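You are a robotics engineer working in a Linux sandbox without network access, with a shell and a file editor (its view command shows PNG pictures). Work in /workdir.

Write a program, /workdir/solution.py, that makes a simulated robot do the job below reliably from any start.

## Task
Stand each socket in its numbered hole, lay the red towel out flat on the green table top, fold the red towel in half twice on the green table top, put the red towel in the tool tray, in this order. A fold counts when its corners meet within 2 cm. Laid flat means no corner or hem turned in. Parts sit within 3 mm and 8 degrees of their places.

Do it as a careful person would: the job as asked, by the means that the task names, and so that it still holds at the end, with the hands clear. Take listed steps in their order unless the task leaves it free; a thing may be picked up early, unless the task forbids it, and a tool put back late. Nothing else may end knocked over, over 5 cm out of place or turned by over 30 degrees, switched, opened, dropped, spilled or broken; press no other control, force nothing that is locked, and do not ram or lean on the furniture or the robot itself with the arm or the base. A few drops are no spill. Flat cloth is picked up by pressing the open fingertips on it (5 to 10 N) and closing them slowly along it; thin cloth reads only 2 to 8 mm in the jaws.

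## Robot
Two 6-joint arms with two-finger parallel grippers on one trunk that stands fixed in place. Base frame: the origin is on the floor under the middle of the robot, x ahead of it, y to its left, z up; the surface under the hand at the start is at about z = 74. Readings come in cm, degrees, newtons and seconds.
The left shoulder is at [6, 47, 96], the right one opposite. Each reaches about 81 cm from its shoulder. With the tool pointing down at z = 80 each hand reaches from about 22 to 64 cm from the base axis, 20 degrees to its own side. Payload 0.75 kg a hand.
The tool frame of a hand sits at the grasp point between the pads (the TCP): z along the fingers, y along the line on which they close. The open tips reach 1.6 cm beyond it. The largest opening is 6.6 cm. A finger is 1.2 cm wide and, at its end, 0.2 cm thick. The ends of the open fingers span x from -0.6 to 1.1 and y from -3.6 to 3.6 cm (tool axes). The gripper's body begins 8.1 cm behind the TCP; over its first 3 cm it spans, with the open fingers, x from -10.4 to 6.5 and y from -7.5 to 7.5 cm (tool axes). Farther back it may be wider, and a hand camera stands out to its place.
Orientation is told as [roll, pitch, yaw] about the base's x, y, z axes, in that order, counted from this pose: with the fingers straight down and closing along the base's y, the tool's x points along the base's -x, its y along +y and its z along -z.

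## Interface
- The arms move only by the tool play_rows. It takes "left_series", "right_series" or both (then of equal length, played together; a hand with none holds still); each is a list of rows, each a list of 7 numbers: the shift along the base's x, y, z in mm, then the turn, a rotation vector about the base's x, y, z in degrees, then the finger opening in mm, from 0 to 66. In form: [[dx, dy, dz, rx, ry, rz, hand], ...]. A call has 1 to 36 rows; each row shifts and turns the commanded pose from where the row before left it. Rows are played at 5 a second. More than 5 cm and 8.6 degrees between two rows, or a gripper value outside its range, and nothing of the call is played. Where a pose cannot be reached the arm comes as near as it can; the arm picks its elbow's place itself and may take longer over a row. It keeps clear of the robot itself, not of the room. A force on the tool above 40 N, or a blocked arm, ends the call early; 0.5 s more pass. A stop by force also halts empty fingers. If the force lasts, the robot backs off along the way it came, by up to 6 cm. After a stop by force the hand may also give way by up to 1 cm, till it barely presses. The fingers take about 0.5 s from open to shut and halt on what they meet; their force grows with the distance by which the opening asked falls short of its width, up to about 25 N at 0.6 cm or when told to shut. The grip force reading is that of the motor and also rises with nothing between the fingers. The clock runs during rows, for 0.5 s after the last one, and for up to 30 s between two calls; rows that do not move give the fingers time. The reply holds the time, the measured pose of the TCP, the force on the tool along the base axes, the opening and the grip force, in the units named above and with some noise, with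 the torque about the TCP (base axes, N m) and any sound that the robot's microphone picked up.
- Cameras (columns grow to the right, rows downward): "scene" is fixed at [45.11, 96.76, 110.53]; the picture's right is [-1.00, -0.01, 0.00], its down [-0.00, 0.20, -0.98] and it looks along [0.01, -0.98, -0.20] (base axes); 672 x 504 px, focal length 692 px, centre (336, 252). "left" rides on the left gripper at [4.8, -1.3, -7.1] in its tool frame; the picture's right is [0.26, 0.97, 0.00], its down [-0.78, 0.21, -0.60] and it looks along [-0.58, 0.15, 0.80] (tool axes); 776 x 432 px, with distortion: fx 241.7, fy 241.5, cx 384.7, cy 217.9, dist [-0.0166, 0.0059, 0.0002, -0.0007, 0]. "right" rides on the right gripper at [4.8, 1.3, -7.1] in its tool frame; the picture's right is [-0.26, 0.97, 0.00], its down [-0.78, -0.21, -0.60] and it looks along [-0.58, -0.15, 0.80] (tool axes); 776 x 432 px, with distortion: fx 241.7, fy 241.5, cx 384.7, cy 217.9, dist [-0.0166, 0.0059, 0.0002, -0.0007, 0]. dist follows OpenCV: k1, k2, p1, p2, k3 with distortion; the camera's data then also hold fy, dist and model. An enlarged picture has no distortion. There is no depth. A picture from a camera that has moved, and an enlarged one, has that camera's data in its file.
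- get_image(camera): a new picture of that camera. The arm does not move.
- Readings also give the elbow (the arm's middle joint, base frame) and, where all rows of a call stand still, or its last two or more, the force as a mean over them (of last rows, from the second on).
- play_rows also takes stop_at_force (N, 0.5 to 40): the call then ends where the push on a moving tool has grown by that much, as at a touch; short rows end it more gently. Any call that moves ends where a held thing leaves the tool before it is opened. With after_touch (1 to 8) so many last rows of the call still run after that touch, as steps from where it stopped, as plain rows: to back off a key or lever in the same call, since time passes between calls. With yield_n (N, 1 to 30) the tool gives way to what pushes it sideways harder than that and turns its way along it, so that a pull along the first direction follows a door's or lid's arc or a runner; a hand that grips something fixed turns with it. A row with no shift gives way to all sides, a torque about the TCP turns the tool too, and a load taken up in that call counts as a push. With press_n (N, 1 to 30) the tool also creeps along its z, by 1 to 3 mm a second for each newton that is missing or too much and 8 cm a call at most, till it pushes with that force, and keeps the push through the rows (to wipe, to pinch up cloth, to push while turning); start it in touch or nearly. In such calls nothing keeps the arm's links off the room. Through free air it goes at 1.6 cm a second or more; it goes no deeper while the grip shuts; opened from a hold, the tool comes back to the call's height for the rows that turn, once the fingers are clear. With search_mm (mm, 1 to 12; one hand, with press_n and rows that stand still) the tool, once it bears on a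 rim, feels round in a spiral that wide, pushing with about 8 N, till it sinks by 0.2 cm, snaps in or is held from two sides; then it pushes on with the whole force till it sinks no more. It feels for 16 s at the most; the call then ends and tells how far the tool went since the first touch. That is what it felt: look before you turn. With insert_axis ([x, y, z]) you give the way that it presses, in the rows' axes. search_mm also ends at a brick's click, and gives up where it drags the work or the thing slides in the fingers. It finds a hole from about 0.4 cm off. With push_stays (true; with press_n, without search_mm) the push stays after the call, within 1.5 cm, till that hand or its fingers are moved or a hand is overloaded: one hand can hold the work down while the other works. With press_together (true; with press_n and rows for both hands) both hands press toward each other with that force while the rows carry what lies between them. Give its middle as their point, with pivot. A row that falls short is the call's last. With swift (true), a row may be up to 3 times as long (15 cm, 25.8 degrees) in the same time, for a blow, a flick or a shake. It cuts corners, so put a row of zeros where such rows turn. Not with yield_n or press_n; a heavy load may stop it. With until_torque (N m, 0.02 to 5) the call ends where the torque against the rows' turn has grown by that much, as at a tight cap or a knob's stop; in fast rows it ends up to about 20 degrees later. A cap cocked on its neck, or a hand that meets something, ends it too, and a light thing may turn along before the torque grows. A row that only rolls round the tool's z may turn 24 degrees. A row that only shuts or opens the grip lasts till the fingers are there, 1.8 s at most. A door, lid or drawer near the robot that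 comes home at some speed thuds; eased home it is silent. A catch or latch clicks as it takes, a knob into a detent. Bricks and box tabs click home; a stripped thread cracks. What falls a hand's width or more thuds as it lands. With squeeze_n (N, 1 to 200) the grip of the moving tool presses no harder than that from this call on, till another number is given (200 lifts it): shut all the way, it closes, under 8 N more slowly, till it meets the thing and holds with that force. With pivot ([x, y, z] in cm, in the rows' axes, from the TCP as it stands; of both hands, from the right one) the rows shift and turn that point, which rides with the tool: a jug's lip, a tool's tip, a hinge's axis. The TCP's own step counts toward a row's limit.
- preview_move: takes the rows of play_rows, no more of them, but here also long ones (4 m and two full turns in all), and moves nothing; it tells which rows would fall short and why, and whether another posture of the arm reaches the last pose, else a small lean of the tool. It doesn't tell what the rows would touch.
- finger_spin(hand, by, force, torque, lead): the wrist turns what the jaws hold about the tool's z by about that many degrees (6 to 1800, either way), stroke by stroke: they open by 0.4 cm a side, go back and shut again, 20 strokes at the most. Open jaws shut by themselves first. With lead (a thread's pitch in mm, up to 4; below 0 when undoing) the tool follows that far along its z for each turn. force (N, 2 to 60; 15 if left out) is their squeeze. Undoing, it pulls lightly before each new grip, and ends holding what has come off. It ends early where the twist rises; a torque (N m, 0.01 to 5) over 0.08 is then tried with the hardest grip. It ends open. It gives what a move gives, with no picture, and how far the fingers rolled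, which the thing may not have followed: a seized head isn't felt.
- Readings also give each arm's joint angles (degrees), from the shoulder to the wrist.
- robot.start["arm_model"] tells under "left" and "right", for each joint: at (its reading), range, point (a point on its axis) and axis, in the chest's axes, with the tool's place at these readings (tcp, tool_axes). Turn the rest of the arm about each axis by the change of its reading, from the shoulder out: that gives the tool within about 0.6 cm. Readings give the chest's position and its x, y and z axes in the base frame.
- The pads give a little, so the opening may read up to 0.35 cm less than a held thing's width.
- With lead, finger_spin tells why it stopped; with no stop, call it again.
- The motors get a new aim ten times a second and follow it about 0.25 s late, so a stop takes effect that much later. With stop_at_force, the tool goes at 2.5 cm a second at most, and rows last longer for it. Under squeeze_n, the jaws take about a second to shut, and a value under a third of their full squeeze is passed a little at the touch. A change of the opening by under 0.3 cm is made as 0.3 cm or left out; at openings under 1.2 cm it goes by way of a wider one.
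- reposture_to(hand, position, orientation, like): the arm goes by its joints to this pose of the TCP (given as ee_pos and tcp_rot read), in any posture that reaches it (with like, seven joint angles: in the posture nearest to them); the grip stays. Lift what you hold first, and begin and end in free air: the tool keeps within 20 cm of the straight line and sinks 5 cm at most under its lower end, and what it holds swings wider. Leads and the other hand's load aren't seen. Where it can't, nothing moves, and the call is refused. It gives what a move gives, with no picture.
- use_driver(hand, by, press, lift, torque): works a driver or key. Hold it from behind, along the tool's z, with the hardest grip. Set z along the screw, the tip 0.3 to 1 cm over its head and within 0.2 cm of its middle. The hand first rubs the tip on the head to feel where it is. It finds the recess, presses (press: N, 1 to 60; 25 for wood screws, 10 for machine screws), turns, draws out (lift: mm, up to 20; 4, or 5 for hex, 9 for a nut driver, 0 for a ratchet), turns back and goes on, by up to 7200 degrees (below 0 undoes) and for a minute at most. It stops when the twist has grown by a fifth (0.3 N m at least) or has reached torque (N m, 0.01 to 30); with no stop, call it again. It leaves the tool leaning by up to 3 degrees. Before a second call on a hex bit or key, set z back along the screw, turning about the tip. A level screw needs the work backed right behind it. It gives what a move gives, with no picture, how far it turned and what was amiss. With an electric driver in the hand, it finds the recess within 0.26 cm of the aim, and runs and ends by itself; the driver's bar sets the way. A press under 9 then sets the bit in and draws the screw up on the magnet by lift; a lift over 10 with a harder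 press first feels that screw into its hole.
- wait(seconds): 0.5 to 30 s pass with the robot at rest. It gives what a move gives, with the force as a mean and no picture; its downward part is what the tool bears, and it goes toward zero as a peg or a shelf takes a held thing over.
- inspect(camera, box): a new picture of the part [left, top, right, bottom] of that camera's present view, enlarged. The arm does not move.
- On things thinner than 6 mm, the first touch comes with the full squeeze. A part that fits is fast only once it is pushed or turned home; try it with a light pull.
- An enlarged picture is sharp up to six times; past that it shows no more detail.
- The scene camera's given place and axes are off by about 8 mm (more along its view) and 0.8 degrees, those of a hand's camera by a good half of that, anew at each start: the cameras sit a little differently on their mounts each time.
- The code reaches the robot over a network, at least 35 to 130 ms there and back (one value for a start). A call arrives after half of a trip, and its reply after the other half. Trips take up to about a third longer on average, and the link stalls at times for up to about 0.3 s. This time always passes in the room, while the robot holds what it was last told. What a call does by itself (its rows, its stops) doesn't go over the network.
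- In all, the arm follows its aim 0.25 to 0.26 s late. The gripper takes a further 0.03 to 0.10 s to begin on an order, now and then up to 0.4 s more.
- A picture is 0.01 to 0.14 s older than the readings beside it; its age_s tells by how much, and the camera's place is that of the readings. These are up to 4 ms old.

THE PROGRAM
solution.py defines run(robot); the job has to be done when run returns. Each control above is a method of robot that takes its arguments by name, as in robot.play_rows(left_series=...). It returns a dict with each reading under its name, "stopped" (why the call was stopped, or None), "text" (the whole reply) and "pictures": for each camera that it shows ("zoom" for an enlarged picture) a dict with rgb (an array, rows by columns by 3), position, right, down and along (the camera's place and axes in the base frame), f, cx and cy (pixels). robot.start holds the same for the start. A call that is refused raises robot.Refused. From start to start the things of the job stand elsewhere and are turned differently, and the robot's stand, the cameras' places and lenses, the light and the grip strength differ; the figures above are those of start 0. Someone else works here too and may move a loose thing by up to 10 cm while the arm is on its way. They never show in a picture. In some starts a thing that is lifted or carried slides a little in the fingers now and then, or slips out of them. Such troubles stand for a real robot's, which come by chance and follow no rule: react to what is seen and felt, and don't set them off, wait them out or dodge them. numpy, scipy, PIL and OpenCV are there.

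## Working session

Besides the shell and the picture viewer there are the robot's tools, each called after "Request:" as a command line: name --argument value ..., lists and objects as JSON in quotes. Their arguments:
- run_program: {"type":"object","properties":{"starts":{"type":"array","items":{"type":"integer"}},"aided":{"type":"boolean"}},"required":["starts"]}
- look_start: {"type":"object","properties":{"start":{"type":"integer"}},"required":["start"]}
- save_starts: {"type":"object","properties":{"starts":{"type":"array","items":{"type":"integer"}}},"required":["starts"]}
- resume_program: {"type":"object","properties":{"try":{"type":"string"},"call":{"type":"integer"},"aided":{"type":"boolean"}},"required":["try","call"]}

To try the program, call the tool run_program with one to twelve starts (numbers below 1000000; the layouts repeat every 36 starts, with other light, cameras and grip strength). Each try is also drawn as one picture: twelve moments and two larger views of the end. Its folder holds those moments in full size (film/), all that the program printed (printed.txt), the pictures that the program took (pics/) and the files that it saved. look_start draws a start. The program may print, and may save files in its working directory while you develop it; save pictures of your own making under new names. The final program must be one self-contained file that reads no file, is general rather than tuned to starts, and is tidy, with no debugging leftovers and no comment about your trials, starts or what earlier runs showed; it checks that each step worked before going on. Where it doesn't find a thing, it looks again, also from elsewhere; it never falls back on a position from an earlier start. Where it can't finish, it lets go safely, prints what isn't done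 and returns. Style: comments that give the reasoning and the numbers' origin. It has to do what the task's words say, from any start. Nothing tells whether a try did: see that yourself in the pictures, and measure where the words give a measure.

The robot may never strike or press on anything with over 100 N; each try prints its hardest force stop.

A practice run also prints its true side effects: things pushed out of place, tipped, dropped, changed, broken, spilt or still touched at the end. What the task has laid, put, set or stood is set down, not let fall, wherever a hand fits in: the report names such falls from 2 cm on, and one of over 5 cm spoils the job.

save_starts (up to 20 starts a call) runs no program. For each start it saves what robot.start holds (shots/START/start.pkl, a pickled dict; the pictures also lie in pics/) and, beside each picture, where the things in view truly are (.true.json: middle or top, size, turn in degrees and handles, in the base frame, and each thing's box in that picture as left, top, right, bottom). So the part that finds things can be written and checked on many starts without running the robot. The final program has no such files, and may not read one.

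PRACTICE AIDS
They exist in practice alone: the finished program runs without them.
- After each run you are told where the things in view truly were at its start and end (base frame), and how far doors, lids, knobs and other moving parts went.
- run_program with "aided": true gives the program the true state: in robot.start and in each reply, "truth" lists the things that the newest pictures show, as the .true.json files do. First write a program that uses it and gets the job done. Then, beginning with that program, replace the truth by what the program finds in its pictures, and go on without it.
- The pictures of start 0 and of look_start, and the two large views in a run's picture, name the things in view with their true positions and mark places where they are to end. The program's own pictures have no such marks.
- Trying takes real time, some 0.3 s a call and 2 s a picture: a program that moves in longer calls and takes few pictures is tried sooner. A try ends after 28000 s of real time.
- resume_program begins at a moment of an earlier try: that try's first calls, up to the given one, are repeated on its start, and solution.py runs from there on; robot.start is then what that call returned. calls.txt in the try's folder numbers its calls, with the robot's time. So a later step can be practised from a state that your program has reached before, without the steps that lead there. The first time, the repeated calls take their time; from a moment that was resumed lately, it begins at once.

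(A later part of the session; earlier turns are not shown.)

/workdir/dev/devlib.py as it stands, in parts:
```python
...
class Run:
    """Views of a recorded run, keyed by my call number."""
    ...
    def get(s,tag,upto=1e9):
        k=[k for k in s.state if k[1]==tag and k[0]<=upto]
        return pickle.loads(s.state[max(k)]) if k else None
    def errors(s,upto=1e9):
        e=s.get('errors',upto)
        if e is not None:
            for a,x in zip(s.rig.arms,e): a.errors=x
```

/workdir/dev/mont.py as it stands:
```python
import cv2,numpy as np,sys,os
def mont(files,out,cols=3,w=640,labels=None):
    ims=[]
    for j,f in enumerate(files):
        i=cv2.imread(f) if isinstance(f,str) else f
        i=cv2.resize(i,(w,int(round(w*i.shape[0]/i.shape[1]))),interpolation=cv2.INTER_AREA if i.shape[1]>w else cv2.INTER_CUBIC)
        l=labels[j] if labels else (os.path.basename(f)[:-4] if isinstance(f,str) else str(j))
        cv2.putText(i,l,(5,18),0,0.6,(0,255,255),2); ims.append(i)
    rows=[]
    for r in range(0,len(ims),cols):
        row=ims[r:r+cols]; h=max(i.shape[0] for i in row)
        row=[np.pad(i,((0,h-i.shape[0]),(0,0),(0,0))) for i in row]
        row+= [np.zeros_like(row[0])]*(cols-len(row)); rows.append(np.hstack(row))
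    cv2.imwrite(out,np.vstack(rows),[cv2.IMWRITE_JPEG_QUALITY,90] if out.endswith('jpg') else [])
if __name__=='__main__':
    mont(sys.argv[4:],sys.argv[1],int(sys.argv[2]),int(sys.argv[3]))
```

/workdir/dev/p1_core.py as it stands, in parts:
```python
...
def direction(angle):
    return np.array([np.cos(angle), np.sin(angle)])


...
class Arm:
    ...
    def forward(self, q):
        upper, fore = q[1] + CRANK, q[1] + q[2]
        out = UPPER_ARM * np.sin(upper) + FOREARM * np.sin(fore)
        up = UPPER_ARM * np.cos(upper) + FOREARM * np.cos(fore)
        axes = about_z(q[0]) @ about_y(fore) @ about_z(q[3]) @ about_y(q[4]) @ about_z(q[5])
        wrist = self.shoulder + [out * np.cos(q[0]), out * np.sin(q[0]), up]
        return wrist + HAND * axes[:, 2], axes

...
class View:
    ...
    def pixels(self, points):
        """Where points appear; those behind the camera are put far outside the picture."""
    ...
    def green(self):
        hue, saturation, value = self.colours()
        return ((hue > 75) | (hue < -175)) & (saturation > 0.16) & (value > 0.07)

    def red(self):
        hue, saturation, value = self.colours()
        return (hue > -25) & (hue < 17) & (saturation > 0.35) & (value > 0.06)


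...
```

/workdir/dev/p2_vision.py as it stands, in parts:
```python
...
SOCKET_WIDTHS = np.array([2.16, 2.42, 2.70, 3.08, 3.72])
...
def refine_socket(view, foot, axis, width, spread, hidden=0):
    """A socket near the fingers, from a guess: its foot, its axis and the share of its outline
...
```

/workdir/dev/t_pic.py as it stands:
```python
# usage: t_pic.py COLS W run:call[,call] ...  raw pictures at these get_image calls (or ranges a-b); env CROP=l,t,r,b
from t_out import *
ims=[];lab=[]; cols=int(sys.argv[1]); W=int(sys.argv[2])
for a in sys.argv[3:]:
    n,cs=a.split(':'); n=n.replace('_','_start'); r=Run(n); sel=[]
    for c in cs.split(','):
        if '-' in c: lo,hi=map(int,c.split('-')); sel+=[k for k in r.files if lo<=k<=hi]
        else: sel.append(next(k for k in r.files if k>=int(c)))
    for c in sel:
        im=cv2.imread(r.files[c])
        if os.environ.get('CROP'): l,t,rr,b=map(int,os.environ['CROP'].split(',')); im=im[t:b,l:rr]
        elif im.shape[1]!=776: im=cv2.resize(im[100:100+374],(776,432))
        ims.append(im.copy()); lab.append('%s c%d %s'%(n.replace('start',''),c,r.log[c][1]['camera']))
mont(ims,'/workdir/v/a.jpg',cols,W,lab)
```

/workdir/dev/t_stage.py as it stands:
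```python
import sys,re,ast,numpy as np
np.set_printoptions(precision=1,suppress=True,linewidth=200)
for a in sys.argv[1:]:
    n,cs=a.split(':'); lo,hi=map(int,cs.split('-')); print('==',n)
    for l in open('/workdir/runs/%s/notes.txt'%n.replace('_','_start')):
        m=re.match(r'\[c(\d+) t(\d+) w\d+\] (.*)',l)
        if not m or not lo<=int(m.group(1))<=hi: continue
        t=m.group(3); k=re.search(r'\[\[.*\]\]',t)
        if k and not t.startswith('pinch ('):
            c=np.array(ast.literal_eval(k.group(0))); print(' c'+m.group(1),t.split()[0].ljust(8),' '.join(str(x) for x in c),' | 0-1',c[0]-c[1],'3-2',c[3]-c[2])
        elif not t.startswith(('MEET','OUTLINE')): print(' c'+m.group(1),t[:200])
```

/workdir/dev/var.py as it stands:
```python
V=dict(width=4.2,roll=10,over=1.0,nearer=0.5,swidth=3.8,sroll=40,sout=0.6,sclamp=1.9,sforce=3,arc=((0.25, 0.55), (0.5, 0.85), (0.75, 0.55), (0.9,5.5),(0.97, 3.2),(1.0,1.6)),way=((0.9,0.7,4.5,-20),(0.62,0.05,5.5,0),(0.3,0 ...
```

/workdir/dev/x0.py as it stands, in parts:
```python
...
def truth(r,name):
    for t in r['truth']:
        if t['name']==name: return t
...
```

View /workdir/v/a.jpg

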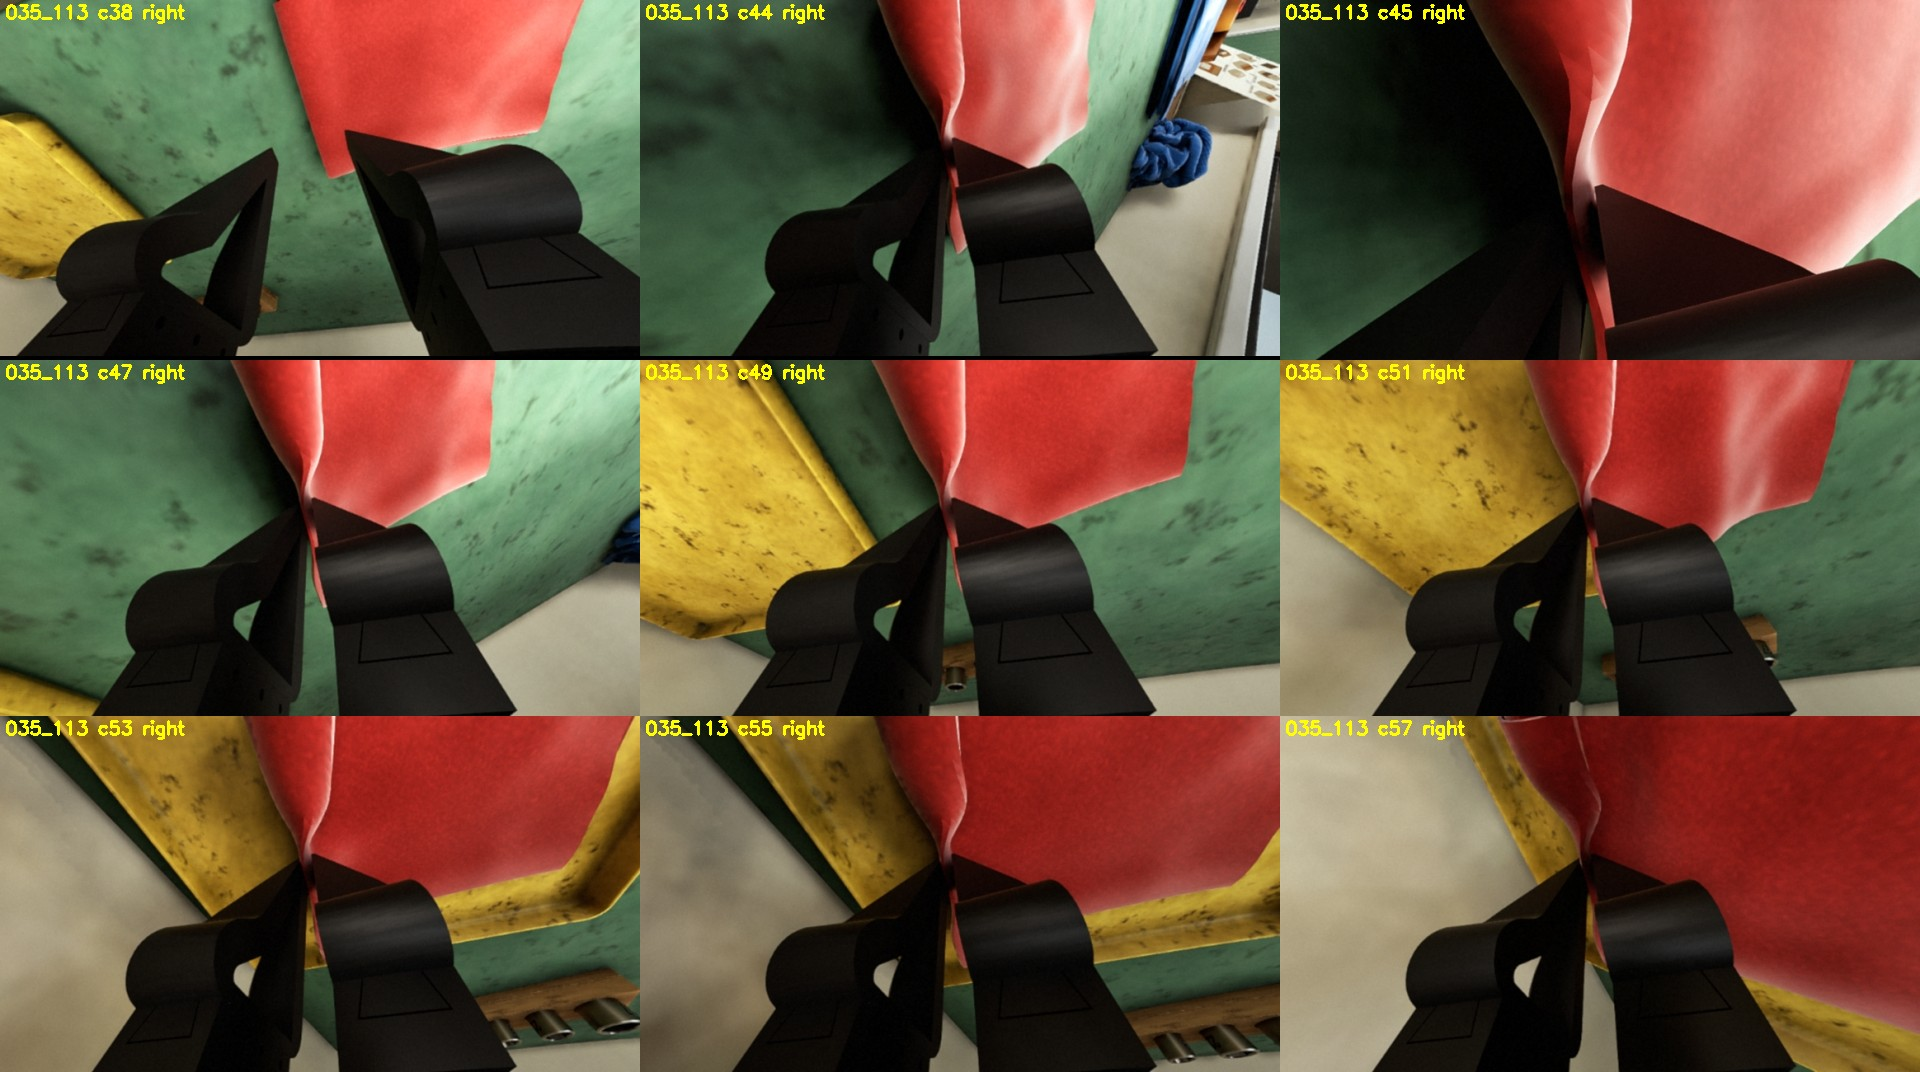

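```bash
cd /workdir/dev
cat e23.py | sed -n 1,60p; for r in 029 030 031; do python3 t_stage.py ${r}_113:0-200 | grep -vE "seen|left |pinched" | cut -c1-170; done
```

```text
from p4_towel import *  # dev
from hooks import *  # dev
rng = np.random.default_rng(int(time.time()))

class T(Towel):
    def bites(self, inner, roll, force, outer=0.8):
        rig = self.rig
        c = tw(None); grips = []
        for arm in rig.arms:
            two = c[np.argsort(-arm.side * c[:, 1])[:2]]
            edge = np.array([c[:, 0].min() + 7.2 + rng.uniform(-1, 1), self.mid + arm.side * 19.65 + rng.uniform(-0.2, 0.2)])
            normal = np.array([0.0, arm.side]); width = inner + outer
            g = self.grips_at(arm, edge - (width / 2 - outer) * normal, bearing(-normal), width, True)[0]
            g.roll = roll * DEG; grips.append(g)
        rig.move({g.arm: g.arm.by_joints(g.holding_at(g.place, 6)) for g in grips}, speed=20, openings={g.arm: g.width for g in grips})
        self.pinch(grips, force)
        first = [(g.log['shut'], g.arm.opening, g.arm.squeeze) for g in grips]
        both = self.holding(grips)
        self.carry(grips, [[g.holding_at(g.arm.tip(), 2.0)] for g in grips], speed=6)
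        if both:
            self.stretch(grips)
        else:
            for g in grips:
                if self.holding([g]): self.carry([g], [[g.holding_at(g.arm.tip()[:2] + [0, g.arm.side * 5], 2.0)]], speed=6)
        c = tw('taut'); mid = TRUTH['red towel']['centre'][1]
        bite = [19.65 - abs(g.arm.tip()[1] - mid) - 0.5 * both for g in grips]
        rig.move({g.arm: [g.holding_at(g.arm.tip()[:2] - [0, g.arm.side * 3], 9.0)] for g in grips}, speed=8, rest=1)
        for g in grips: rig.look(g.arm)
        c = tw('up')
        for g, f, b in zip(grips, first, bite):
            two = c[np.argsort(-g.arm.side * c[:, 1])[:2]]
            line = 'RESULT inner %.1f roll %d force %.0f %s shut %.2f open %.2f/%.0fN bite %.2f corners-tip %s' % (inner, roll, force, g.arm.name, *f, b, np.round((two - g.arm.tip()) * [1, g.arm.side, 1], 1).tolist())
            note(line); print(line)
        rig.move({g.arm: [g.holding_at(g.arm.tip()[:2] + [0, g.arm.side * 3], 1.6)] for g in grips}, speed=8)
        rig.jaws({g.arm: [2.0, 4.0] for g in grips})
        rig.move({g.arm: [shifted(g.arm.pose(), [0, 3 * g.arm.side, 0]), shifted(g.arm.pose(), [0, 3 * g.arm.side, 4])] for g in grips}, speed=6)
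        c = tw('left'); self.mid = TRUTH['red towel']['centre'][1]; print('after', c.tolist())

def job(robot):
    rig = resumed(robot)
    t = T(rig, np.array([38.6, -46.9, 1.62]), np.array([75, -45, 0, 76.6, 0, 0]))
    t.mid = TRUTH['red towel']['centre'][1]
    for v in VARIANTS: t.bites(*v)

run = harness(job)
== 029_113
== 030_113
== 031_113Traceback (most recent call last):
  File "/workdir/dev/t_stage.py", line 5, in <module>
    for l in open('/workdir/runs/%s/notes.txt'%n.replace('_','_start')):
             ~~~~^^^^^^^^^^^^^^^^^^^^^^^^^^^^^^^^^^^^^^^^^^^^^^^^^^^^^^
FileNotFoundError: [Errno 2] No such file or directory: '/workdir/runs/029_start113/notes.txt'
Traceback (most recent call last):
  File "/workdir/dev/t_stage.py", line 5, in <module>
    for l in open('/workdir/runs/%s/notes.txt'%n.replace('_','_start')):
             ~~~~^^^^^^^^^^^^^^^^^^^^^^^^^^^^^^^^^^^^^^^^^^^^^^^^^^^^^^
FileNotFoundError: [Errno 2] No such file or directory: '/workdir/runs/030_start113/notes.txt'
Traceback (most recent call last):
  File "/workdir/dev/t_stage.py", line 5, in <module>
    for l in open('/workdir/runs/%s/notes.txt'%n.replace('_','_start')):
             ~~~~^^^^^^^^^^^^^^^^^^^^^^^^^^^^^^^^^^^^^^^^^^^^^^^^^^^^^^
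FileNotFoundError: [Errno 2] No such file or directory: '/workdir/runs/031_start113/notes.txt'
```

```bash
cd /workdir/dev && ls ../runs | tail -12; for r in ../runs/029* ../runs/030* ../runs/031*; do echo $r; grep RESULT $r/notes.txt | cut -c1-200; done
```

```text
028_start115
028_start116
028_start117
028_start118
028_start119
029_start49
030_start49
031_start49
032_start113
033_start113
034_start113
035_start113
../runs/029_start49
[c16 t206 w75] RESULT inner 3.0 roll 10 force 4 left shut 0.80 open 0.24/23N bite -0.07 corners-tip [[-7.6, 3.1, -9.0], [-6.4, 1.2, -2.0]]
[c16 t206 w75] RESULT inner 3.0 roll 10 force 4 right shut 0.80 open 0.28/23N bite 0.53 corners-tip [[-5.7, 2.2, -2.4], [-6.1, 1.7, -2.0]]
[c34 t230 w149] RESULT inner 3.0 roll 10 force 4 left shut 0.76 open 0.24/23N bite 0.81 corners-tip [[-6.7, 0.4, -0.0], [-7.5, 0.4, -0.7]]
[c34 t230 w149] RESULT inner 3.0 roll 10 force 4 right shut 0.32 open 0.24/23N bite 0.90 corners-tip [[-5.8, 0.7, 1.1], [-6.0, 0.1, 1.3]]
../runs/030_start49
[c15 t204 w68] RESULT inner 3.6 roll 10 force 4 left shut 0.78 open 0.30/22N bite 0.34 corners-tip [[-8.2, 3.7, -9.0], [-7.5, 0.2, -0.5]]
[c15 t204 w68] RESULT inner 3.6 roll 10 force 4 right shut 0.78 open 0.28/23N bite 0.57 corners-tip [[-5.8, 1.7, -1.3], [-6.2, 1.0, -0.9]]
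[c34 t229 w146] RESULT inner 3.6 roll 10 force 4 left shut 0.24 open 0.24/23N bite 0.74 corners-tip [[-6.7, 1.7, -0.6], [-6.5, 0.1, 0.8]]
[c34 t229 w146] RESULT inner 3.6 roll 10 force 4 right shut 0.80 open 0.24/23N bite 0.85 corners-tip [[-6.0, 1.2, -0.2], [-6.3, -0.1, 0.4]]
../runs/031_start49
[c16 t206 w73] RESULT inner 3.2 roll 15 force 4 left shut 0.64 open 0.24/23N bite -0.16 corners-tip [[-7.8, 3.1, -9.0], [-6.7, 1.0, -1.5]]
[c16 t206 w73] RESULT inner 3.2 roll 15 force 4 right shut 0.74 open 0.24/24N bite 0.54 corners-tip [[-6.8, 1.2, -0.7], [-7.4, 0.0, -0.4]]
[c34 t231 w151] RESULT inner 3.2 roll 15 force 4 left shut 0.32 open 0.22/23N bite 0.66 corners-tip [[-7.2, 2.1, -3.6], [-6.8, 0.8, -1.0]]
[c34 t231 w151] RESULT inner 3.2 roll 15 force 4 right shut 0.54 open 0.20/23N bite 1.09 corners-tip [[-5.9, 0.5, 1.3], [-6.1, -1.0, 1.7]]
```

```bash
cd /workdir/dev && python3 t_pic.py 3 640 029_49:14-16 031_49:14-16 031_49:32-34 035_113:20 032_113:20 033_113:20
```

```text
(no output)
```

View /workdir/v/a.jpg

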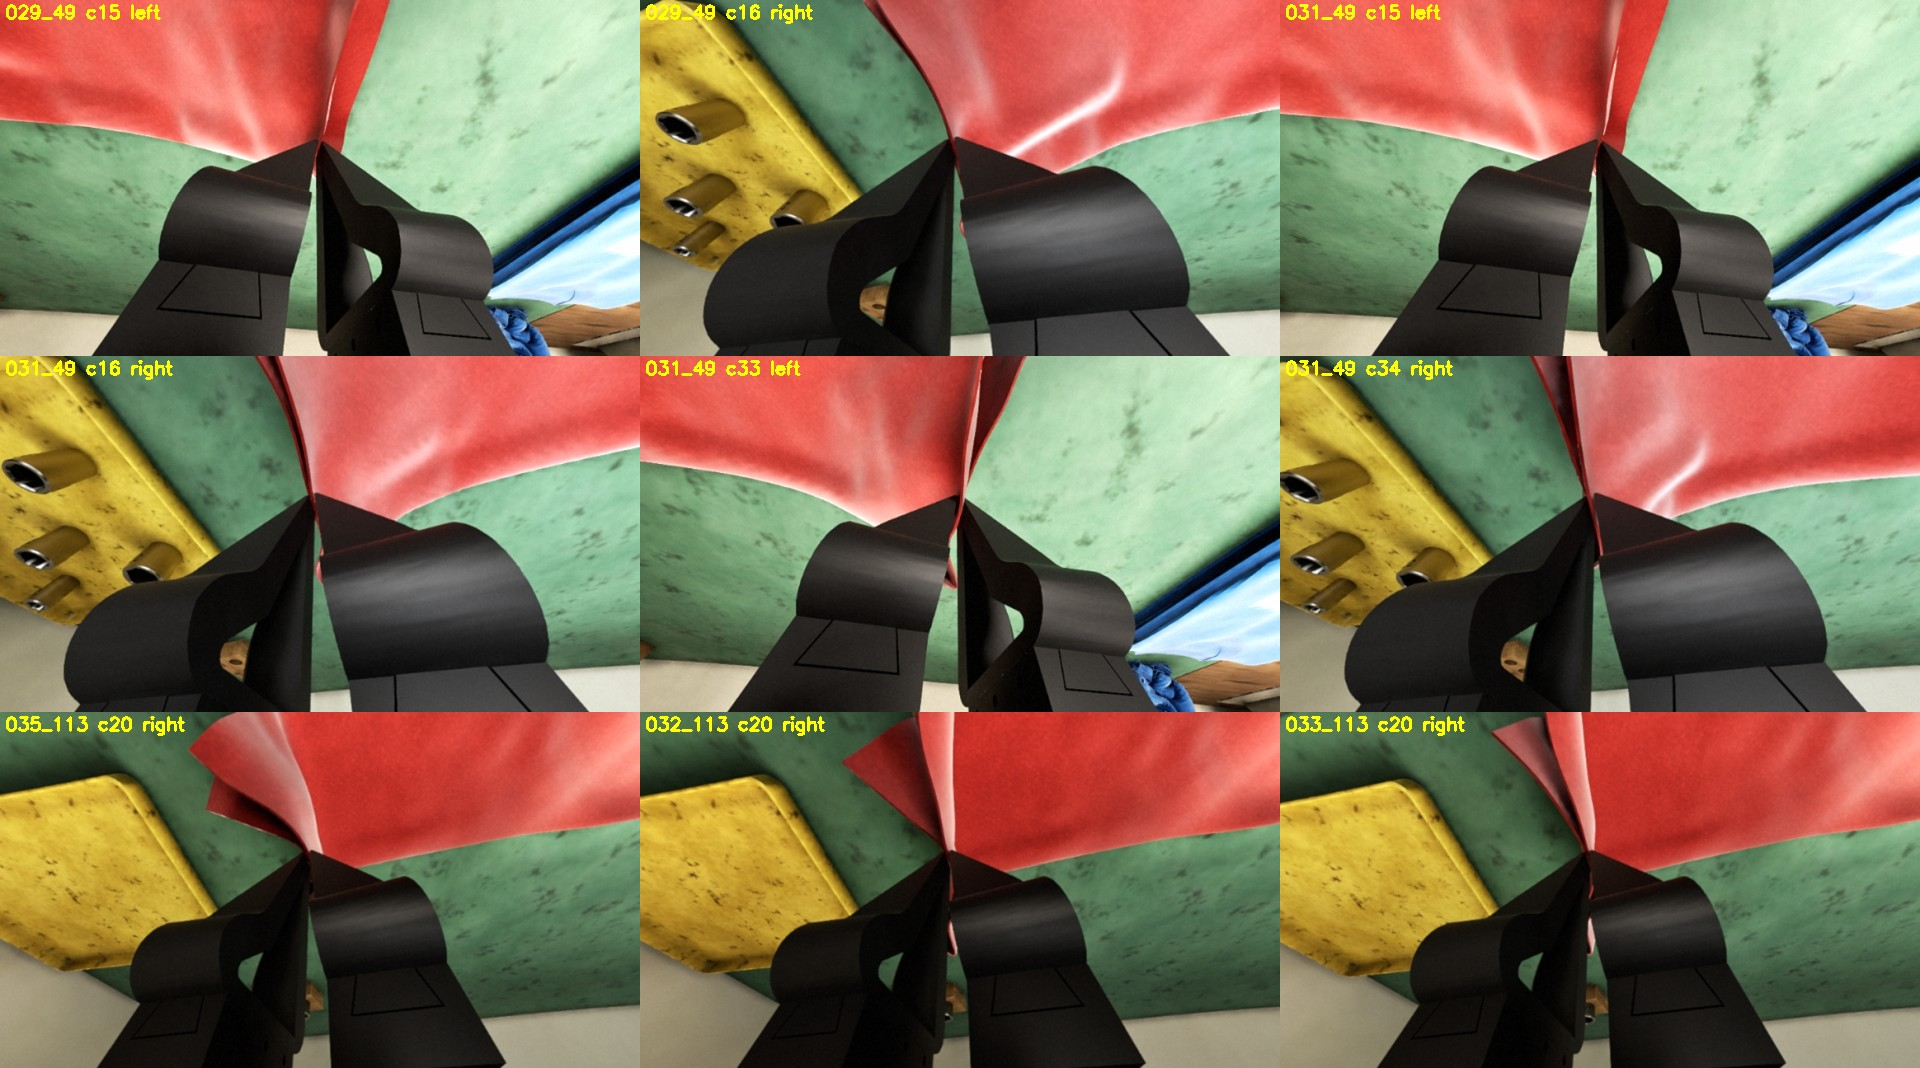

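```bash
cd /workdir/dev && cat > t_lb.py <<'E'
from t_out import *
import p4_towel as P
for n,cs in (('029_start49',(15,16,33,34)),('030_start49',(14,15,33,34)),('031_start49',(15,16,33,34)),('032_start113',(20,)),('033_start113',(20,)),('034_start113',(20,)),('035_start113',(20,))):
    r=Run(n)
    for c in cs:
        v=r.V[c]; place,axes=v.arm.forward(v.read+v.arm.errors[:6]); out=axes[:,1]*np.sign(axes[1,1]*v.arm.side)
        s=''
        for x in (1.0,0.6,0.2):
            pts=place+1.6*axes[:,2]+x*axes[:,0]+np.outer(np.arange(0.2,2.1,0.15),out)
            px=v.pixels(pts).round().astype(int); red=v.red()[px[:,1],px[:,0]]; gr=v.green()[px[:,1],px[:,0]]
            s+=''.join('R' if a else '.' if b else '#' for a,b in zip(red,gr))+'  '
        print(n,c,v.arm.name.ljust(5),s)
E
python3 t_lb.py
```

```text
029_start49 15 left  RRRRRRR#.....  RR##RRRR.....  R#RR######...  
029_start49 16 right .............  R##..........  R########....  
029_start49 33 left  R#...........  RR##.........  RR#####......  
029_start49 34 right R#...........  RR#..........  RR#######....  
030_start49 14 left  RRRRRRRRRR...  RRRRRRRRR#...  R##R######...  
030_start49 15 right .............  RR#..........  R########....  
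030_start49 33 left  R............  RR##.........  RRR######....  
030_start49 34 right #............  R##..........  R#R######....  
031_start49 15 left  RRRRRRRR.....  RR##RRRR#....  R##R######...  
031_start49 16 right .............  R##..........  R########....  
031_start49 33 left  ##...........  R###.........  RRRR#####....  
031_start49 34 right R#...........  RR#..........  R########....  
032_start113 20 right R............  R##..........  R###RRRR#....  
033_start113 20 right R............  R##..........  R########....  
034_start113 20 right R#...........  R##..........  ####RRRR#....  
035_start113 20 right R#...........  R##..........  ####RRRR##...  
```

```bash
cd /workdir/dev && cat t_bite.py | head -40; python3 t_bite.py '028_*' FOLD2 | cut -c1-260
```

```text
# details of edge bites: python3 t_bite.py '028_*' FOLD2|STOW
import sys,glob,os,re
from devlib import *
import p1_core as C
np.set_printoptions(precision=2,suppress=True,linewidth=220)
for p in sorted(glob.glob('/workdir/runs/'+sys.argv[1])):
    L=open(p+'/notes.txt').read().split('\n'); idx=[i for i,l in enumerate(L) if sys.argv[2]+' True' in l][:int(os.environ.get('N',1))]
    if not idx: continue
    log=pickle.load(open(p+'/log.pkl','rb')); state=pickle.load(open(p+'/state.pkl','rb'))
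    st=pickle.loads([v for k,v in state.items() if k[1]=='start'][0]); rig=C.Rig(Fake(st))
    for a,x in zip(rig.arms,pickle.loads([v for k,v in state.items() if k[1]=='errors'][-1])): a.errors=x
    for i in idx:
        c0=int(re.match(r'\[c(\d+)',L[i]).group(1)); ks=sorted(k for k in state if k[1]=='gripright' and k[0]>c0)
        if not ks: continue
        g=pickle.loads(state[ks[0]]); print(os.path.basename(p),'place',g['place'],'before',g['before'][np.argsort(g['before'][:,1])[:2]].ravel(), 'bite',[l.split()[4] for l in L[i:i+6] if 'BITE' in l])
        for c in range(g['call']-1,ks[0][0]+1):
            r=log[c][2]
            if 'right_ee_pos' not in r: continue
            rig.right.take(r); pl,ax=rig.right.pose(); o=rig.right.opening
            t=[pl+ax@[0,s*o/2,1.6] for s in(-1,1)]; t.sort(key=lambda q:q[1])
            print('   c',c,'outer',t[0]-[0,0,74],'inner',t[1]-[0,0,74],'roll %.1f'%(np.degrees(np.arcsin(abs(ax[2,1])))),'pitch %.1f'%np.degrees(ax[0,2]),'open %.2f'%o,'F',np.array(r['right_wrist_force']))
028_start108 place [ 42.62 -25.2 ] before [ 35.2 -26.4  74.3  35.5 -26.3  74.1] bite ['1.54']
   c 255 outer [ 42.56 -27.62   1.35] inner [ 42.63 -22.86   1.96] roll 7.3 pitch 0.1 open 4.80 F [1.8 0.3 1.5]
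   c 256 outer [ 42.42 -27.62   0.03] inner [ 42.46 -22.82   0.63] roll 7.1 pitch -0.3 open 4.84 F [-7.  -4.2  7.9]
   c 257 outer [ 42.7  -22.81   0.26] inner [ 42.7  -22.61   0.29] roll 7.2 pitch 0.5 open 0.20 F [-6.8 -3.4  7. ]
   c 258 outer [ 42.63 -22.77   0.56] inner [ 42.63 -22.61   0.58] roll 7.2 pitch 0.2 open 0.16 F [-0.8 -0.3 -3.4]
028_start109 place [ 37.39 -24.86] before [ 30.7 -26.5  74.2  30.9 -26.2  74.1] bite ['1.63']
   c 401 outer [ 37.38 -27.31   1.27] inner [ 37.4  -22.55   1.86] roll 7.0 pitch 0.1 open 4.79 F [-4.7 -2.1  2.2]
   c 402 outer [ 37.31 -27.24   0.1 ] inner [ 37.34 -22.44   0.71] roll 7.2 pitch -0.3 open 4.84 F [-7.9 -5.8 11.8]
   c 403 outer [ 37.94 -22.76   0.38] inner [ 37.94 -22.03   0.48] roll 7.7 pitch 0.4 open 0.73 F [-4.6 -4.8 10.9]
   c 404 outer [ 37.9  -22.47   0.83] inner [ 37.9  -22.02   0.89] roll 7.7 pitch 0.5 open 0.45 F [-1.  -0.1 -1.8]
   c 405 outer [ 37.9  -22.32   0.9 ] inner [ 37.9  -22.1    0.93] roll 7.7 pitch 0.4 open 0.22 F [-2.  -1.5 -3.3]
028_start110 place [ 37.11 -25.27] before [ 30.7 -26.4  74.1  30.2 -26.   74.3] bite ['1.64']
   c 307 outer [ 37.11 -27.63   1.19] inner [ 37.1  -22.87   1.77] roll 6.9 pitch -0.0 open 4.79 F [1.1 0.3 2.2]
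   c 308 outer [ 37.01 -27.64   0.05] inner [ 36.99 -22.85   0.64] roll 7.0 pitch -0.1 open 4.82 F [-0.5 -1.6 11.5]
   c 309 outer [ 37.63 -22.62   0.26] inner [ 37.63 -22.42   0.29] roll 7.5 pitch 0.7 open 0.20 F [-3.6 -4.6 10.2]
   c 310 outer [ 37.73 -22.54   0.77] inner [ 37.73 -22.34   0.8 ] roll 7.7 pitch 1.0 open 0.20 F [ 3.   1.5 -4.3]
   c 311 outer [ 37.64 -22.38   0.87] inner [ 37.64 -22.21   0.89] roll 7.9 pitch 0.9 open 0.17 F [ 3.4  2.1 -3.5]
028_start111 place [ 37.36 -25.22] before [ 31.  -26.6  74.9  31.2 -26.   74.1] bite ['1.86']
   c 298 outer [ 37.35 -27.65   1.21] inner [ 37.41 -22.89   1.8 ] roll 7.0 pitch -0.1 open 4.80 F [-4.4 -2.4  1.5]
   c 299 outer [ 37.24 -27.75  -0.01] inner [ 37.28 -22.97   0.58] roll 7.0 pitch -0.2 open 4.82 F [ 1.6 -1.   9.7]
   c 300 outer [ 37.83 -23.08   0.36] inner [ 37.84 -22.33   0.45] roll 7.4 pitch 0.6 open 0.75 F [-2.6 -3.7  9.9]
   c 301 outer [ 37.85 -22.85   0.73] inner [ 37.85 -22.37   0.8 ] roll 7.5 pitch 0.7 open 0.48 F [-0.2  0.3 -1.8]
   c 302 outer [ 37.85 -22.68   0.88] inner [ 37.85 -22.46   0.91] roll 7.4 pitch 0.7 open 0.22 F [-1.6 -2.3 -2.1]
028_start112 place [ 37.2 -24.6] before [ 30.1 -26.9  74.1  29.6 -26.3  74.2] bite ['2.42']
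   c 316 outer [ 37.18 -27.1    1.13] inner [ 37.19 -22.34   1.73] roll 7.3 pitch 0.1 open 4.80 F [0.8 0.4 2.5]
   c 317 outer [ 37.17 -27.03   0.11] inner [ 37.18 -22.24   0.7 ] roll 7.0 pitch -0.2 open 4.83 F [-7.1 -5.6  7.2]
   c 318 outer [ 37.57 -22.23   0.39] inner [ 37.57 -21.88   0.43] roll 7.4 pitch 0.4 open 0.35 F [-1.2 -3.3 12. ]
   c 319 outer [ 37.48 -22.02   0.81] inner [ 37.48 -21.81   0.83] roll 7.3 pitch 0.3 open 0.21 F [ 2.3  0.8 -2.1]
028_start113 place [ 37.69 -24.78] before [ 30.4 -26.6  74.3  30.7 -26.6  74.1] bite ['1.49']
   c 246 outer [ 37.66 -27.14   1.17] inner [ 37.68 -22.43   1.77] roll 7.3 pitch 0.1 open 4.75 F [1.  1.2 2.4]
   c 247 outer [ 37.67 -27.2    0.11] inner [ 37.66 -22.45   0.69] roll 6.9 pitch -0.3 open 4.79 F [-5.6 -4.4  7.3]
   c 248 outer [ 38.15 -22.78   0.41] inner [ 38.15 -22.03   0.5 ] roll 7.2 pitch 0.6 open 0.76 F [-3.5 -5.1 10.8]
   c 249 outer [ 38.33 -22.32   0.94] inner [ 38.33 -22.04   0.98] roll 7.7 pitch 1.1 open 0.29 F [ 2.2  1.8 -1.2]
   c 250 outer [ 38.19 -22.36   0.95] inner [ 38.19 -22.11   0.99] roll 7.5 pitch 0.8 open 0.25 F [ 1.7  1.6 -0.6]
028_start115 place [ 37.66 -24.96] before [ 30.8 -26.8  74.1  30.4 -26.5  74.1] bite ['3.00']
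   c 340 outer [ 37.58 -27.36   1.11] inner [ 37.56 -22.61   1.72] roll 7.2 pitch 0.0 open 4.79 F [1.4 1.3 2.2]
   c 341 outer [ 37.6  -27.42   0.04] inner [ 37.6  -22.63   0.63] roll 7.0 pitch -0.4 open 4.83 F [-9.  -4.4  7.1]
   c 342 outer [ 37.78 -22.88   0.21] inner [ 37.78 -22.58   0.24] roll 7.0 pitch -0.2 open 0.30 F [-5.6 -4.6  5.1]
   c 343 outer [ 37.86 -22.64   0.58] inner [ 37.86 -22.34   0.62] roll 7.2 pitch 0.3 open 0.30 F [ 3.1  1.5 -3. ]
   c 344 outer [ 37.88 -22.56   0.68] inner [ 37.88 -22.33   0.71] roll 7.3 pitch 0.5 open 0.23 F [ 2.6  1.2 -3.1]
028_start117 place [ 37.25 -25.02] before [ 30.8 -26.6  74.8  30.3 -26.6  75.2] bite ['2.68']
   c 343 outer [ 37.36 -27.33   1.25] inner [ 37.33 -22.56   1.85] roll 7.2 pitch 0.1 open 4.81 F [-2.3 -2.7  2.4]
   c 344 outer [ 37.03 -27.55   0.09] inner [ 37.01 -22.78   0.65] roll 6.7 pitch -0.3 open 4.81 F [ 0.8 -2.1 14.2]
   c 345 outer [ 37.49 -23.04   0.23] inner [ 37.49 -22.19   0.34] roll 7.3 pitch 0.2 open 0.86 F [-2.9 -5.4  8. ]
   c 346 outer [ 37.38 -22.75   0.65] inner [ 37.38 -22.17   0.72] roll 7.2 pitch 0.0 open 0.59 F [ 3.1  2.3 -3.1]
   c 347 outer [ 37.45 -22.41   0.86] inner [ 37.44 -22.16   0.89] roll 7.6 pitch 0.3 open 0.25 F [ 0.4  0.3 -2.5]
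028_start119 place [ 36.89 -25.07] before [ 29.9 -27.   74.2  30.4 -26.5  74.1] bite ['1.49']
   c 411 outer [ 36.93 -27.41   1.27] inner [ 37.01 -22.63   1.87] roll 7.1 pitch -0.1 open 4.81 F [-4.  -2.3  2. ]
   c 412 outer [ 36.73 -27.6    0.02] inner [ 36.79 -22.82   0.6 ] roll 7.0 pitch -0.0 open 4.81 F [ 1.2  0.  13.1]
   c 413 outer [ 37.18 -23.     0.28] inner [ 37.19 -22.23   0.38] roll 7.2 pitch 0.6 open 0.78 F [-4.2 -3.8 10.5]
   c 414 outer [ 37.32 -22.7    0.8 ] inner [ 37.32 -22.26   0.86] roll 7.5 pitch 0.9 open 0.44 F [-0.1 -1.1 -0.8]
   c 415 outer [ 37.39 -22.4    1.16] inner [ 37.39 -22.14   1.19] roll 7.8 pitch 1.2 open 0.26 F [1.4 2.1 0.6]
```

```bash
cd /workdir/dev && grep -E "pick|NOT PLACED" ../runs/028_start116/notes.txt | head -6 | cut -c1-250; grep -E "pick|NOT PLACED|tray" ../runs/028_start118/notes.txt | head -14 | cut -c1-250; cat > t_pk.py <<'E'
from t_out import *
import p4_towel as P, re, glob, time
rng=np.random.default_rng(1)
for n in ['028_start116','028_start118','028_start108','028_start111']:
    r=Run(n); k=0
    for l in open(r.d+'/notes.txt'):
        m=re.match(r'\[c(\d+) .*\] pick (\d) \[(.*?)\] seen(.*)',l)
        if not m: continue
        c,i=int(m.group(1)),int(m.group(2)); foot=np.array(m.group(3).split(),float); v=r.V[c]; k+=1
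        if k>7: break
        t=time.time(); f,_,sh=P.refine_socket(v,foot,P.UP,P.SOCKET_WIDTHS[i],np.array([0.5,0.5,0.08,1e-3])); t=time.time()-t
        neg=[P.refine_socket(v,foot+np.r_[4*P.direction(a),0],P.UP,P.SOCKET_WIDTHS[i],np.array([0.5,0.5,0.08,1e-3]))[2] for a in (1.5,3.1,4.6)]
        tr=r.truth[c][['thirteen','seventeen','nineteen','twenty-two','twenty-seven'][i]+' millimetre socket']
        print(n,c,i,foot,'tops',m.group(4),'refined',f.round(2),round(sh,2),'neg',np.round(neg,2),'true',tr.get('centre',tr.get('middle')),'%.1fs'%t)
E
python3 t_pk.py
```

```text
[c20 t33 w61] pick 4 [ 44.87 -39.91  74.4 ] seen [ 44.97 -39.83   3.65]
[c41 t60 w114] pick 3 [ 34.48 -54.9   74.4 ] seen
[c41 t60 w114] NOT PLACED 3 5.68 {'name': 'twenty-two millimetre socket', 'centre': [42.0, -59.2, 76.3], 'size': [3.1, 3.1, 3.8], 'yaw': -90.0, 'tilt': 0, 'foot_top_z': [74.4, 78.2]}
[c51 t78 w137] pick 3 [ 42.26 -59.02  74.4 ] seen
[c51 t78 w137] NOT PLACED 3 5.68 {'name': 'twenty-two millimetre socket', 'centre': [42.1, -59.2, 76.3], 'size': [3.1, 3.1, 3.8], 'yaw': -90.0, 'tilt': 0, 'foot_top_z': [74.4, 78.2]}
[c67 t106 w173] pick 3 [ 42.3  -58.99  74.4 ] seen
[c18 t23 w52] find_tray [ 40.4  -47.5    1.68] 1.18
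[c18 t23 w52] tray [ 40.4  -47.5    1.68] standing {0: array([ 45.79, -54.04,  74.4 ]), 1: array([ 34.16, -39.6 ,  74.4 ]), 2: array([ 40.22, -47.07,  74.4 ]), 3: array([ 35.43, -54.91,  74.4 ]), 4: array([ 44.63, -39.25,  74.4 ])} found [ 34.16 -39.
[c20 t32 w62] pick 4 [ 44.63 -39.25  74.4 ] seen [ 44.57 -39.19   3.51]
[c41 t55 w104] pick 3 [ 35.43 -54.91  74.4 ] seen
[c41 t55 w104] NOT PLACED 3 5.72 {'name': 'twenty-two millimetre socket', 'centre': [37.7, -56.5, 76.3], 'size': [3.1, 3.1, 3.8], 'yaw': -84.0, 'tilt': 0, 'foot_top_z': [74.4, 78.2]}
[c49 t66 w119] find_tray [ 40.4  -47.8    1.68] 1.20
[c49 t66 w119] tray [ 40.4  -47.8    1.68] standing {0: array([ 45.82, -54.04,  74.4 ]), 1: array([ 34.15, -39.58,  74.4 ]), 2: array([ 40.31, -47.08,  74.4 ]), 3: array([ 41.01, -57.19,  74.4 ])} found [ 34.15 -39.58   2.27] [ 40.31 -47.08   2.38] [
[c51 t71 w124] pick 3 [ 41.01 -57.19  74.4 ] seen [ 41.06 -57.29   2.99]
[c58 t79 w138] NOT PLACED 3 0.00 {'name': 'twenty-two millimetre socket', 'centre': [47.5, -53.0, 76.3], 'size': [3.1, 3.1, 3.8], 'yaw': -47.0, 'tilt': 0, 'foot_top_z': [74.4, 78.2]}
[c72 t98 w165] find_tray [ 40.4  -47.5    1.68] 1.21
[c72 t98 w166] tray [ 40.4  -47.5    1.68] standing {0: array([ 45.75, -53.77,  74.4 ]), 1: array([ 34.12, -39.59,  74.4 ]), 2: array([ 40.26, -47.07,  74.4 ]), 3: array([ 48.17, -52.4 ,  74.4 ])} found [ 34.12 -39.59   2.23] [ 40.26 -47.07   2.44] [
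[c74 t103 w171] pick 3 [ 48.17 -52.4   74.4 ] seen
[c74 t103 w171] NOT PLACED 3 5.70 {'name': 'twenty-two millimetre socket', 'centre': [47.5, -53.0, 76.3], 'size': [3.1, 3.1, 3.8], 'yaw': -47.0, 'tilt': 0, 'foot_top_z': [74.4, 78.2]}
[c88 t120 w196] find_tray [ 40.4  -47.5    1.68] 1.22
028_start116 20 4 [ 44.87 -39.91  74.4 ] tops  [ 44.97 -39.83   3.65] refined [ 45.04 -39.75  74.35] 0.7 neg [0.28 0.2  0.18] true [44.8, -40.0, 76.3] 0.3s
028_start116 41 3 [ 34.48 -54.9   74.4 ] tops  refined [ 34.3  -55.5   74.31] 0.16 neg [0.1  0.25 0.31] true [42.0, -59.2, 76.3] 0.3s
028_start116 51 3 [ 42.26 -59.02  74.4 ] tops  refined [ 42.33 -59.14  74.54] 0.68 neg [0.16 0.21 0.26] true [42.1, -59.2, 76.3] 0.3s
028_start116 67 3 [ 42.3  -58.99  74.4 ] tops  refined [ 42.34 -59.1   74.54] 0.66 neg [0.1  0.36 0.29] true [42.1, -59.2, 76.3] 0.3s
028_start116 83 3 [ 42.25 -59.01  74.4 ] tops  refined [ 42.34 -59.14  74.51] 0.65 neg [0.09 0.29 0.3 ] true [42.1, -59.2, 76.3] 0.3s
028_start116 99 3 [ 42.28 -59.01  74.4 ] tops  refined [ 42.32 -59.11  74.53] 0.69 neg [0.09 0.32 0.3 ] true [42.1, -59.2, 76.3] 0.3s
028_start116 115 3 [ 42.28 -59.01  74.4 ] tops  refined [ 42.26 -59.43  74.38] 0.46 neg [0.11 0.34 0.29] true [42.1, -59.2, 76.3] 0.3s
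028_start118 20 4 [ 44.63 -39.25  74.4 ] tops  [ 44.57 -39.19   3.51] refined [ 44.68 -39.17  74.45] 0.68 neg [0.34 0.26 0.32] true [44.1, -39.5, 76.3] 0.3s
028_start118 41 3 [ 35.43 -54.91  74.4 ] tops  refined [ 36.14 -54.39  74.41] 0.34 neg [0.25 0.35 0.36] true [37.7, -56.5, 76.3] 0.3s
028_start118 51 3 [ 41.01 -57.19  74.4 ] tops  [ 41.06 -57.29   2.99] refined [ 41.05 -57.39  74.43] 0.66 neg [0.25 0.28 0.26] true [40.3, -57.6, 76.3] 0.3s
028_start118 74 3 [ 48.17 -52.4   74.4 ] tops  refined [ 48.28 -52.74  74.39] 0.66 neg [0.26 0.31 0.31] true [47.5, -53.0, 76.3] 0.3s
028_start118 90 3 [ 48.14 -52.42  74.4 ] tops  refined [ 48.29 -52.77  74.34] 0.62 neg [0.3  0.26 0.28] true [47.5, -53.0, 76.3] 0.3s
028_start118 106 3 [ 48.13 -52.37  74.4 ] tops  refined [ 48.26 -52.78  74.37] 0.66 neg [0.3  0.32 0.36] true [47.5, -53.0, 76.3] 0.3s
028_start118 122 3 [ 48.16 -52.44  74.4 ] tops  refined [ 48.32 -52.76  74.36] 0.61 neg [0.26 0.28 0.31] true [47.5, -53.0, 76.3] 0.3s
028_start108 30 4 [ 39.99 -41.83  74.4 ] tops  [ 40.   -41.63   3.53] refined [ 40.1  -41.73  74.42] 0.5 neg [0.32 0.2  0.29] true [39.6, -41.6, 76.3] 0.3s
028_start108 51 3 [ 54.57 -52.69  74.4 ] tops  [ 54.52 -52.69   2.92] refined [ 54.66 -52.77  74.38] 0.55 neg [0.22 0.25 0.3 ] true [54.2, -52.6, 76.3] 0.3s
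028_start108 90 0 [ 54.85 -42.37  74.4 ] tops  [ 54.95 -42.29   2.13] refined [ 55.   -42.28  74.4 ] 0.75 neg [0.38 0.21 0.18] true [54.6, -42.2, 76.3] 0.3s
028_start108 111 1 [ 39.12 -52.19  74.4 ] tops  [ 39.21 -52.08   2.34] refined [ 39.3  -52.23  74.39] 0.72 neg [0.18 0.34 0.22] true [38.7, -52.1, 76.3] 0.3s
028_start108 130 2 [ 47.39 -47.01  74.4 ] tops  [ 47.32 -46.85   2.61] refined [ 47.41 -46.94  74.45] 0.68 neg [0.2  0.19 0.36] true [46.9, -46.9, 76.3] 0.3s
028_start111 30 0 [ 43.77 -54.44  74.4 ] tops  [ 43.76 -54.32   2.05] refined [ 43.81 -54.48  74.39] 0.68 neg [0.24 0.18 0.28] true [44.3, -54.1, 76.3] 0.3s
028_start111 58 1 [ 33.76 -38.8   74.4 ] tops  [ 33.64 -38.83   2.29] refined [ 33.71 -38.76  74.46] 0.61 neg [0.22 0.3  0.19] true [34.1, -38.4, 76.3] 0.3s
028_start111 77 2 [ 38.98 -46.9   74.4 ] tops  [ 38.97 -46.72   2.61] refined [ 38.98 -46.81  74.49] 0.6 neg [0.22 0.26 0.28] true [39.5, -46.5, 76.3] 0.3s
028_start111 98 3 [ 33.32 -54.18  74.4 ] tops  [ 33.32 -54.03   2.92] refined [ 33.32 -54.17  74.36] 0.62 neg [0.2  0.32 0.39] true [33.8, -53.9, 76.3] 0.3s
028_start111 117 4 [ 44.2  -39.62  74.4 ] tops  [ 44.11 -39.45   3.51] refined [ 44.23 -39.54  74.41] 0.64 neg [0.24 0.28 0.4 ] true [44.6, -39.1, 76.3] 0.3s
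```

```bash
cd /workdir/dev && grep -E "KEY|STOPPED" ../runs/028_start*/notes.txt | cut -c1-260 | head -20; python3 t_seq.py '028_start114' | cut -c1-250 | head -60
```

```text
../runs/028_start109/notes.txt:[c47 t65 w123] STOPPED stopped in row 5 (right hand): the held thing left the tool; the commanded pose is now the measured one
../runs/028_start109/notes.txt:[c64 t90 w160] STOPPED stopped in row 6 (right hand): the held thing left the tool; the commanded pose is now the measured one
../runs/028_start114/notes.txt:[c179 t247 w507] KEY left hand out of reach, approached as far as the arm can row 4 (row 4: the arm would meet the robot's body; short by 0.8 cm and 1.0 degrees)
../runs/028_start114/notes.txt:[c180 t248 w507] KEY left hand out of reach, approached as far as the arm can row 1 (row 1: the arm would meet the robot's body; short by 0.4 cm and 0.0 degrees)
../runs/028_start114/notes.txt:[c181 t248 w509] KEY left hand out of reach, approached as far as the arm can row 1 (row 1: the arm would meet the robot's body; short by 0.5 cm and 0.0 degrees)
../runs/028_start114/notes.txt:[c186 t256 w524] KEY left hand out of reach, approached as far as the arm can row 3 (row 3: the arm would meet the robot's body; short by 1.0 cm and 0.0 degrees)
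../runs/028_start114/notes.txt:[c198 t272 w552] KEY left hand out of reach, approached as far as the arm can row 4 (row 4: the arm would meet the robot's body; short by 0.9 cm and 0.0 degrees)
../runs/028_start114/notes.txt:[c199 t273 w553] KEY left hand out of reach, approached as far as the arm can row 1 (row 1: the arm would meet the robot's body; short by 0.4 cm and 0.0 degrees)
../runs/028_start114/notes.txt:[c200 t274 w554] KEY left hand out of reach, approached as far as the arm can row 2 (row 2: the arm would meet the robot's body; short by 0.6 cm and 0.0 degrees)
../runs/028_start114/notes.txt:[c203 t279 w559] KEY left hand out of reach, approached as far as the arm can row 3 (row 3: the arm would meet the robot's body; short by 0.9 cm and 0.0 degrees)
../runs/028_start114/notes.txt:[c204 t280 w561] KEY left hand out of reach, approached as far as the arm can row 2 (row 2: the arm would meet the robot's body; short by 0.5 cm and 0.0 degrees)
../runs/028_start114/notes.txt:[c205 t281 w562] KEY left hand out of reach, approached as far as the arm can row 3 (row 3: the arm would meet the robot's body; short by 0.9 cm and 0.0 degrees)
../runs/028_start114/notes.txt:[c217 t297 w585] KEY left hand out of reach, approached as far as the arm can row 4 (row 4: the arm would meet the robot's body; short by 0.9 cm and 1.0 degrees)
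../runs/028_start114/notes.txt:[c218 t298 w586] KEY left hand out of reach, approached as far as the arm can row 1 (row 1: the arm would meet the robot's body; short by 0.5 cm and 0.0 degrees)
../runs/028_start114/notes.txt:[c219 t298 w587] KEY left hand out of reach, approached as far as the arm can row 1 (row 1: the arm would meet the robot's body; short by 0.3 cm and 0.0 degrees)
../runs/028_start114/notes.txt:[c222 t303 w591] KEY left hand out of reach, approached as far as the arm can row 3 (row 3: the arm would meet the robot's body; short by 0.9 cm and 0.0 degrees)
../runs/028_start114/notes.txt:[c223 t304 w593] KEY left hand out of reach, approached as far as the arm can row 2 (row 2: the arm would meet the robot's body; short by 0.6 cm and 0.0 degrees)
../runs/028_start114/notes.txt:[c224 t305 w594] KEY left hand out of reach, approached as far as the arm can row 4 (row 4: the arm would meet the robot's body; short by 0.6 cm and 0.0 degrees)
../runs/028_start118/notes.txt:[c58 t79 w138] STOPPED stopped in row 8 (right hand): the held thing left the tool; the commanded pose is now the measured one
028_start114 a303| c145:23 out s35 a981| c175:12 key MISS key a970| c194:12 key MISS key a972| c213:12 key MISS key a972| c232:30 in s35 a1044| c260:12 out s41 a1138/f0| FLAT@411 FOLD1 True a580| MEET fold1 a [-0.1 -0.6] [-0.8 -1.1] b [ -0.3 -39.2] [
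```

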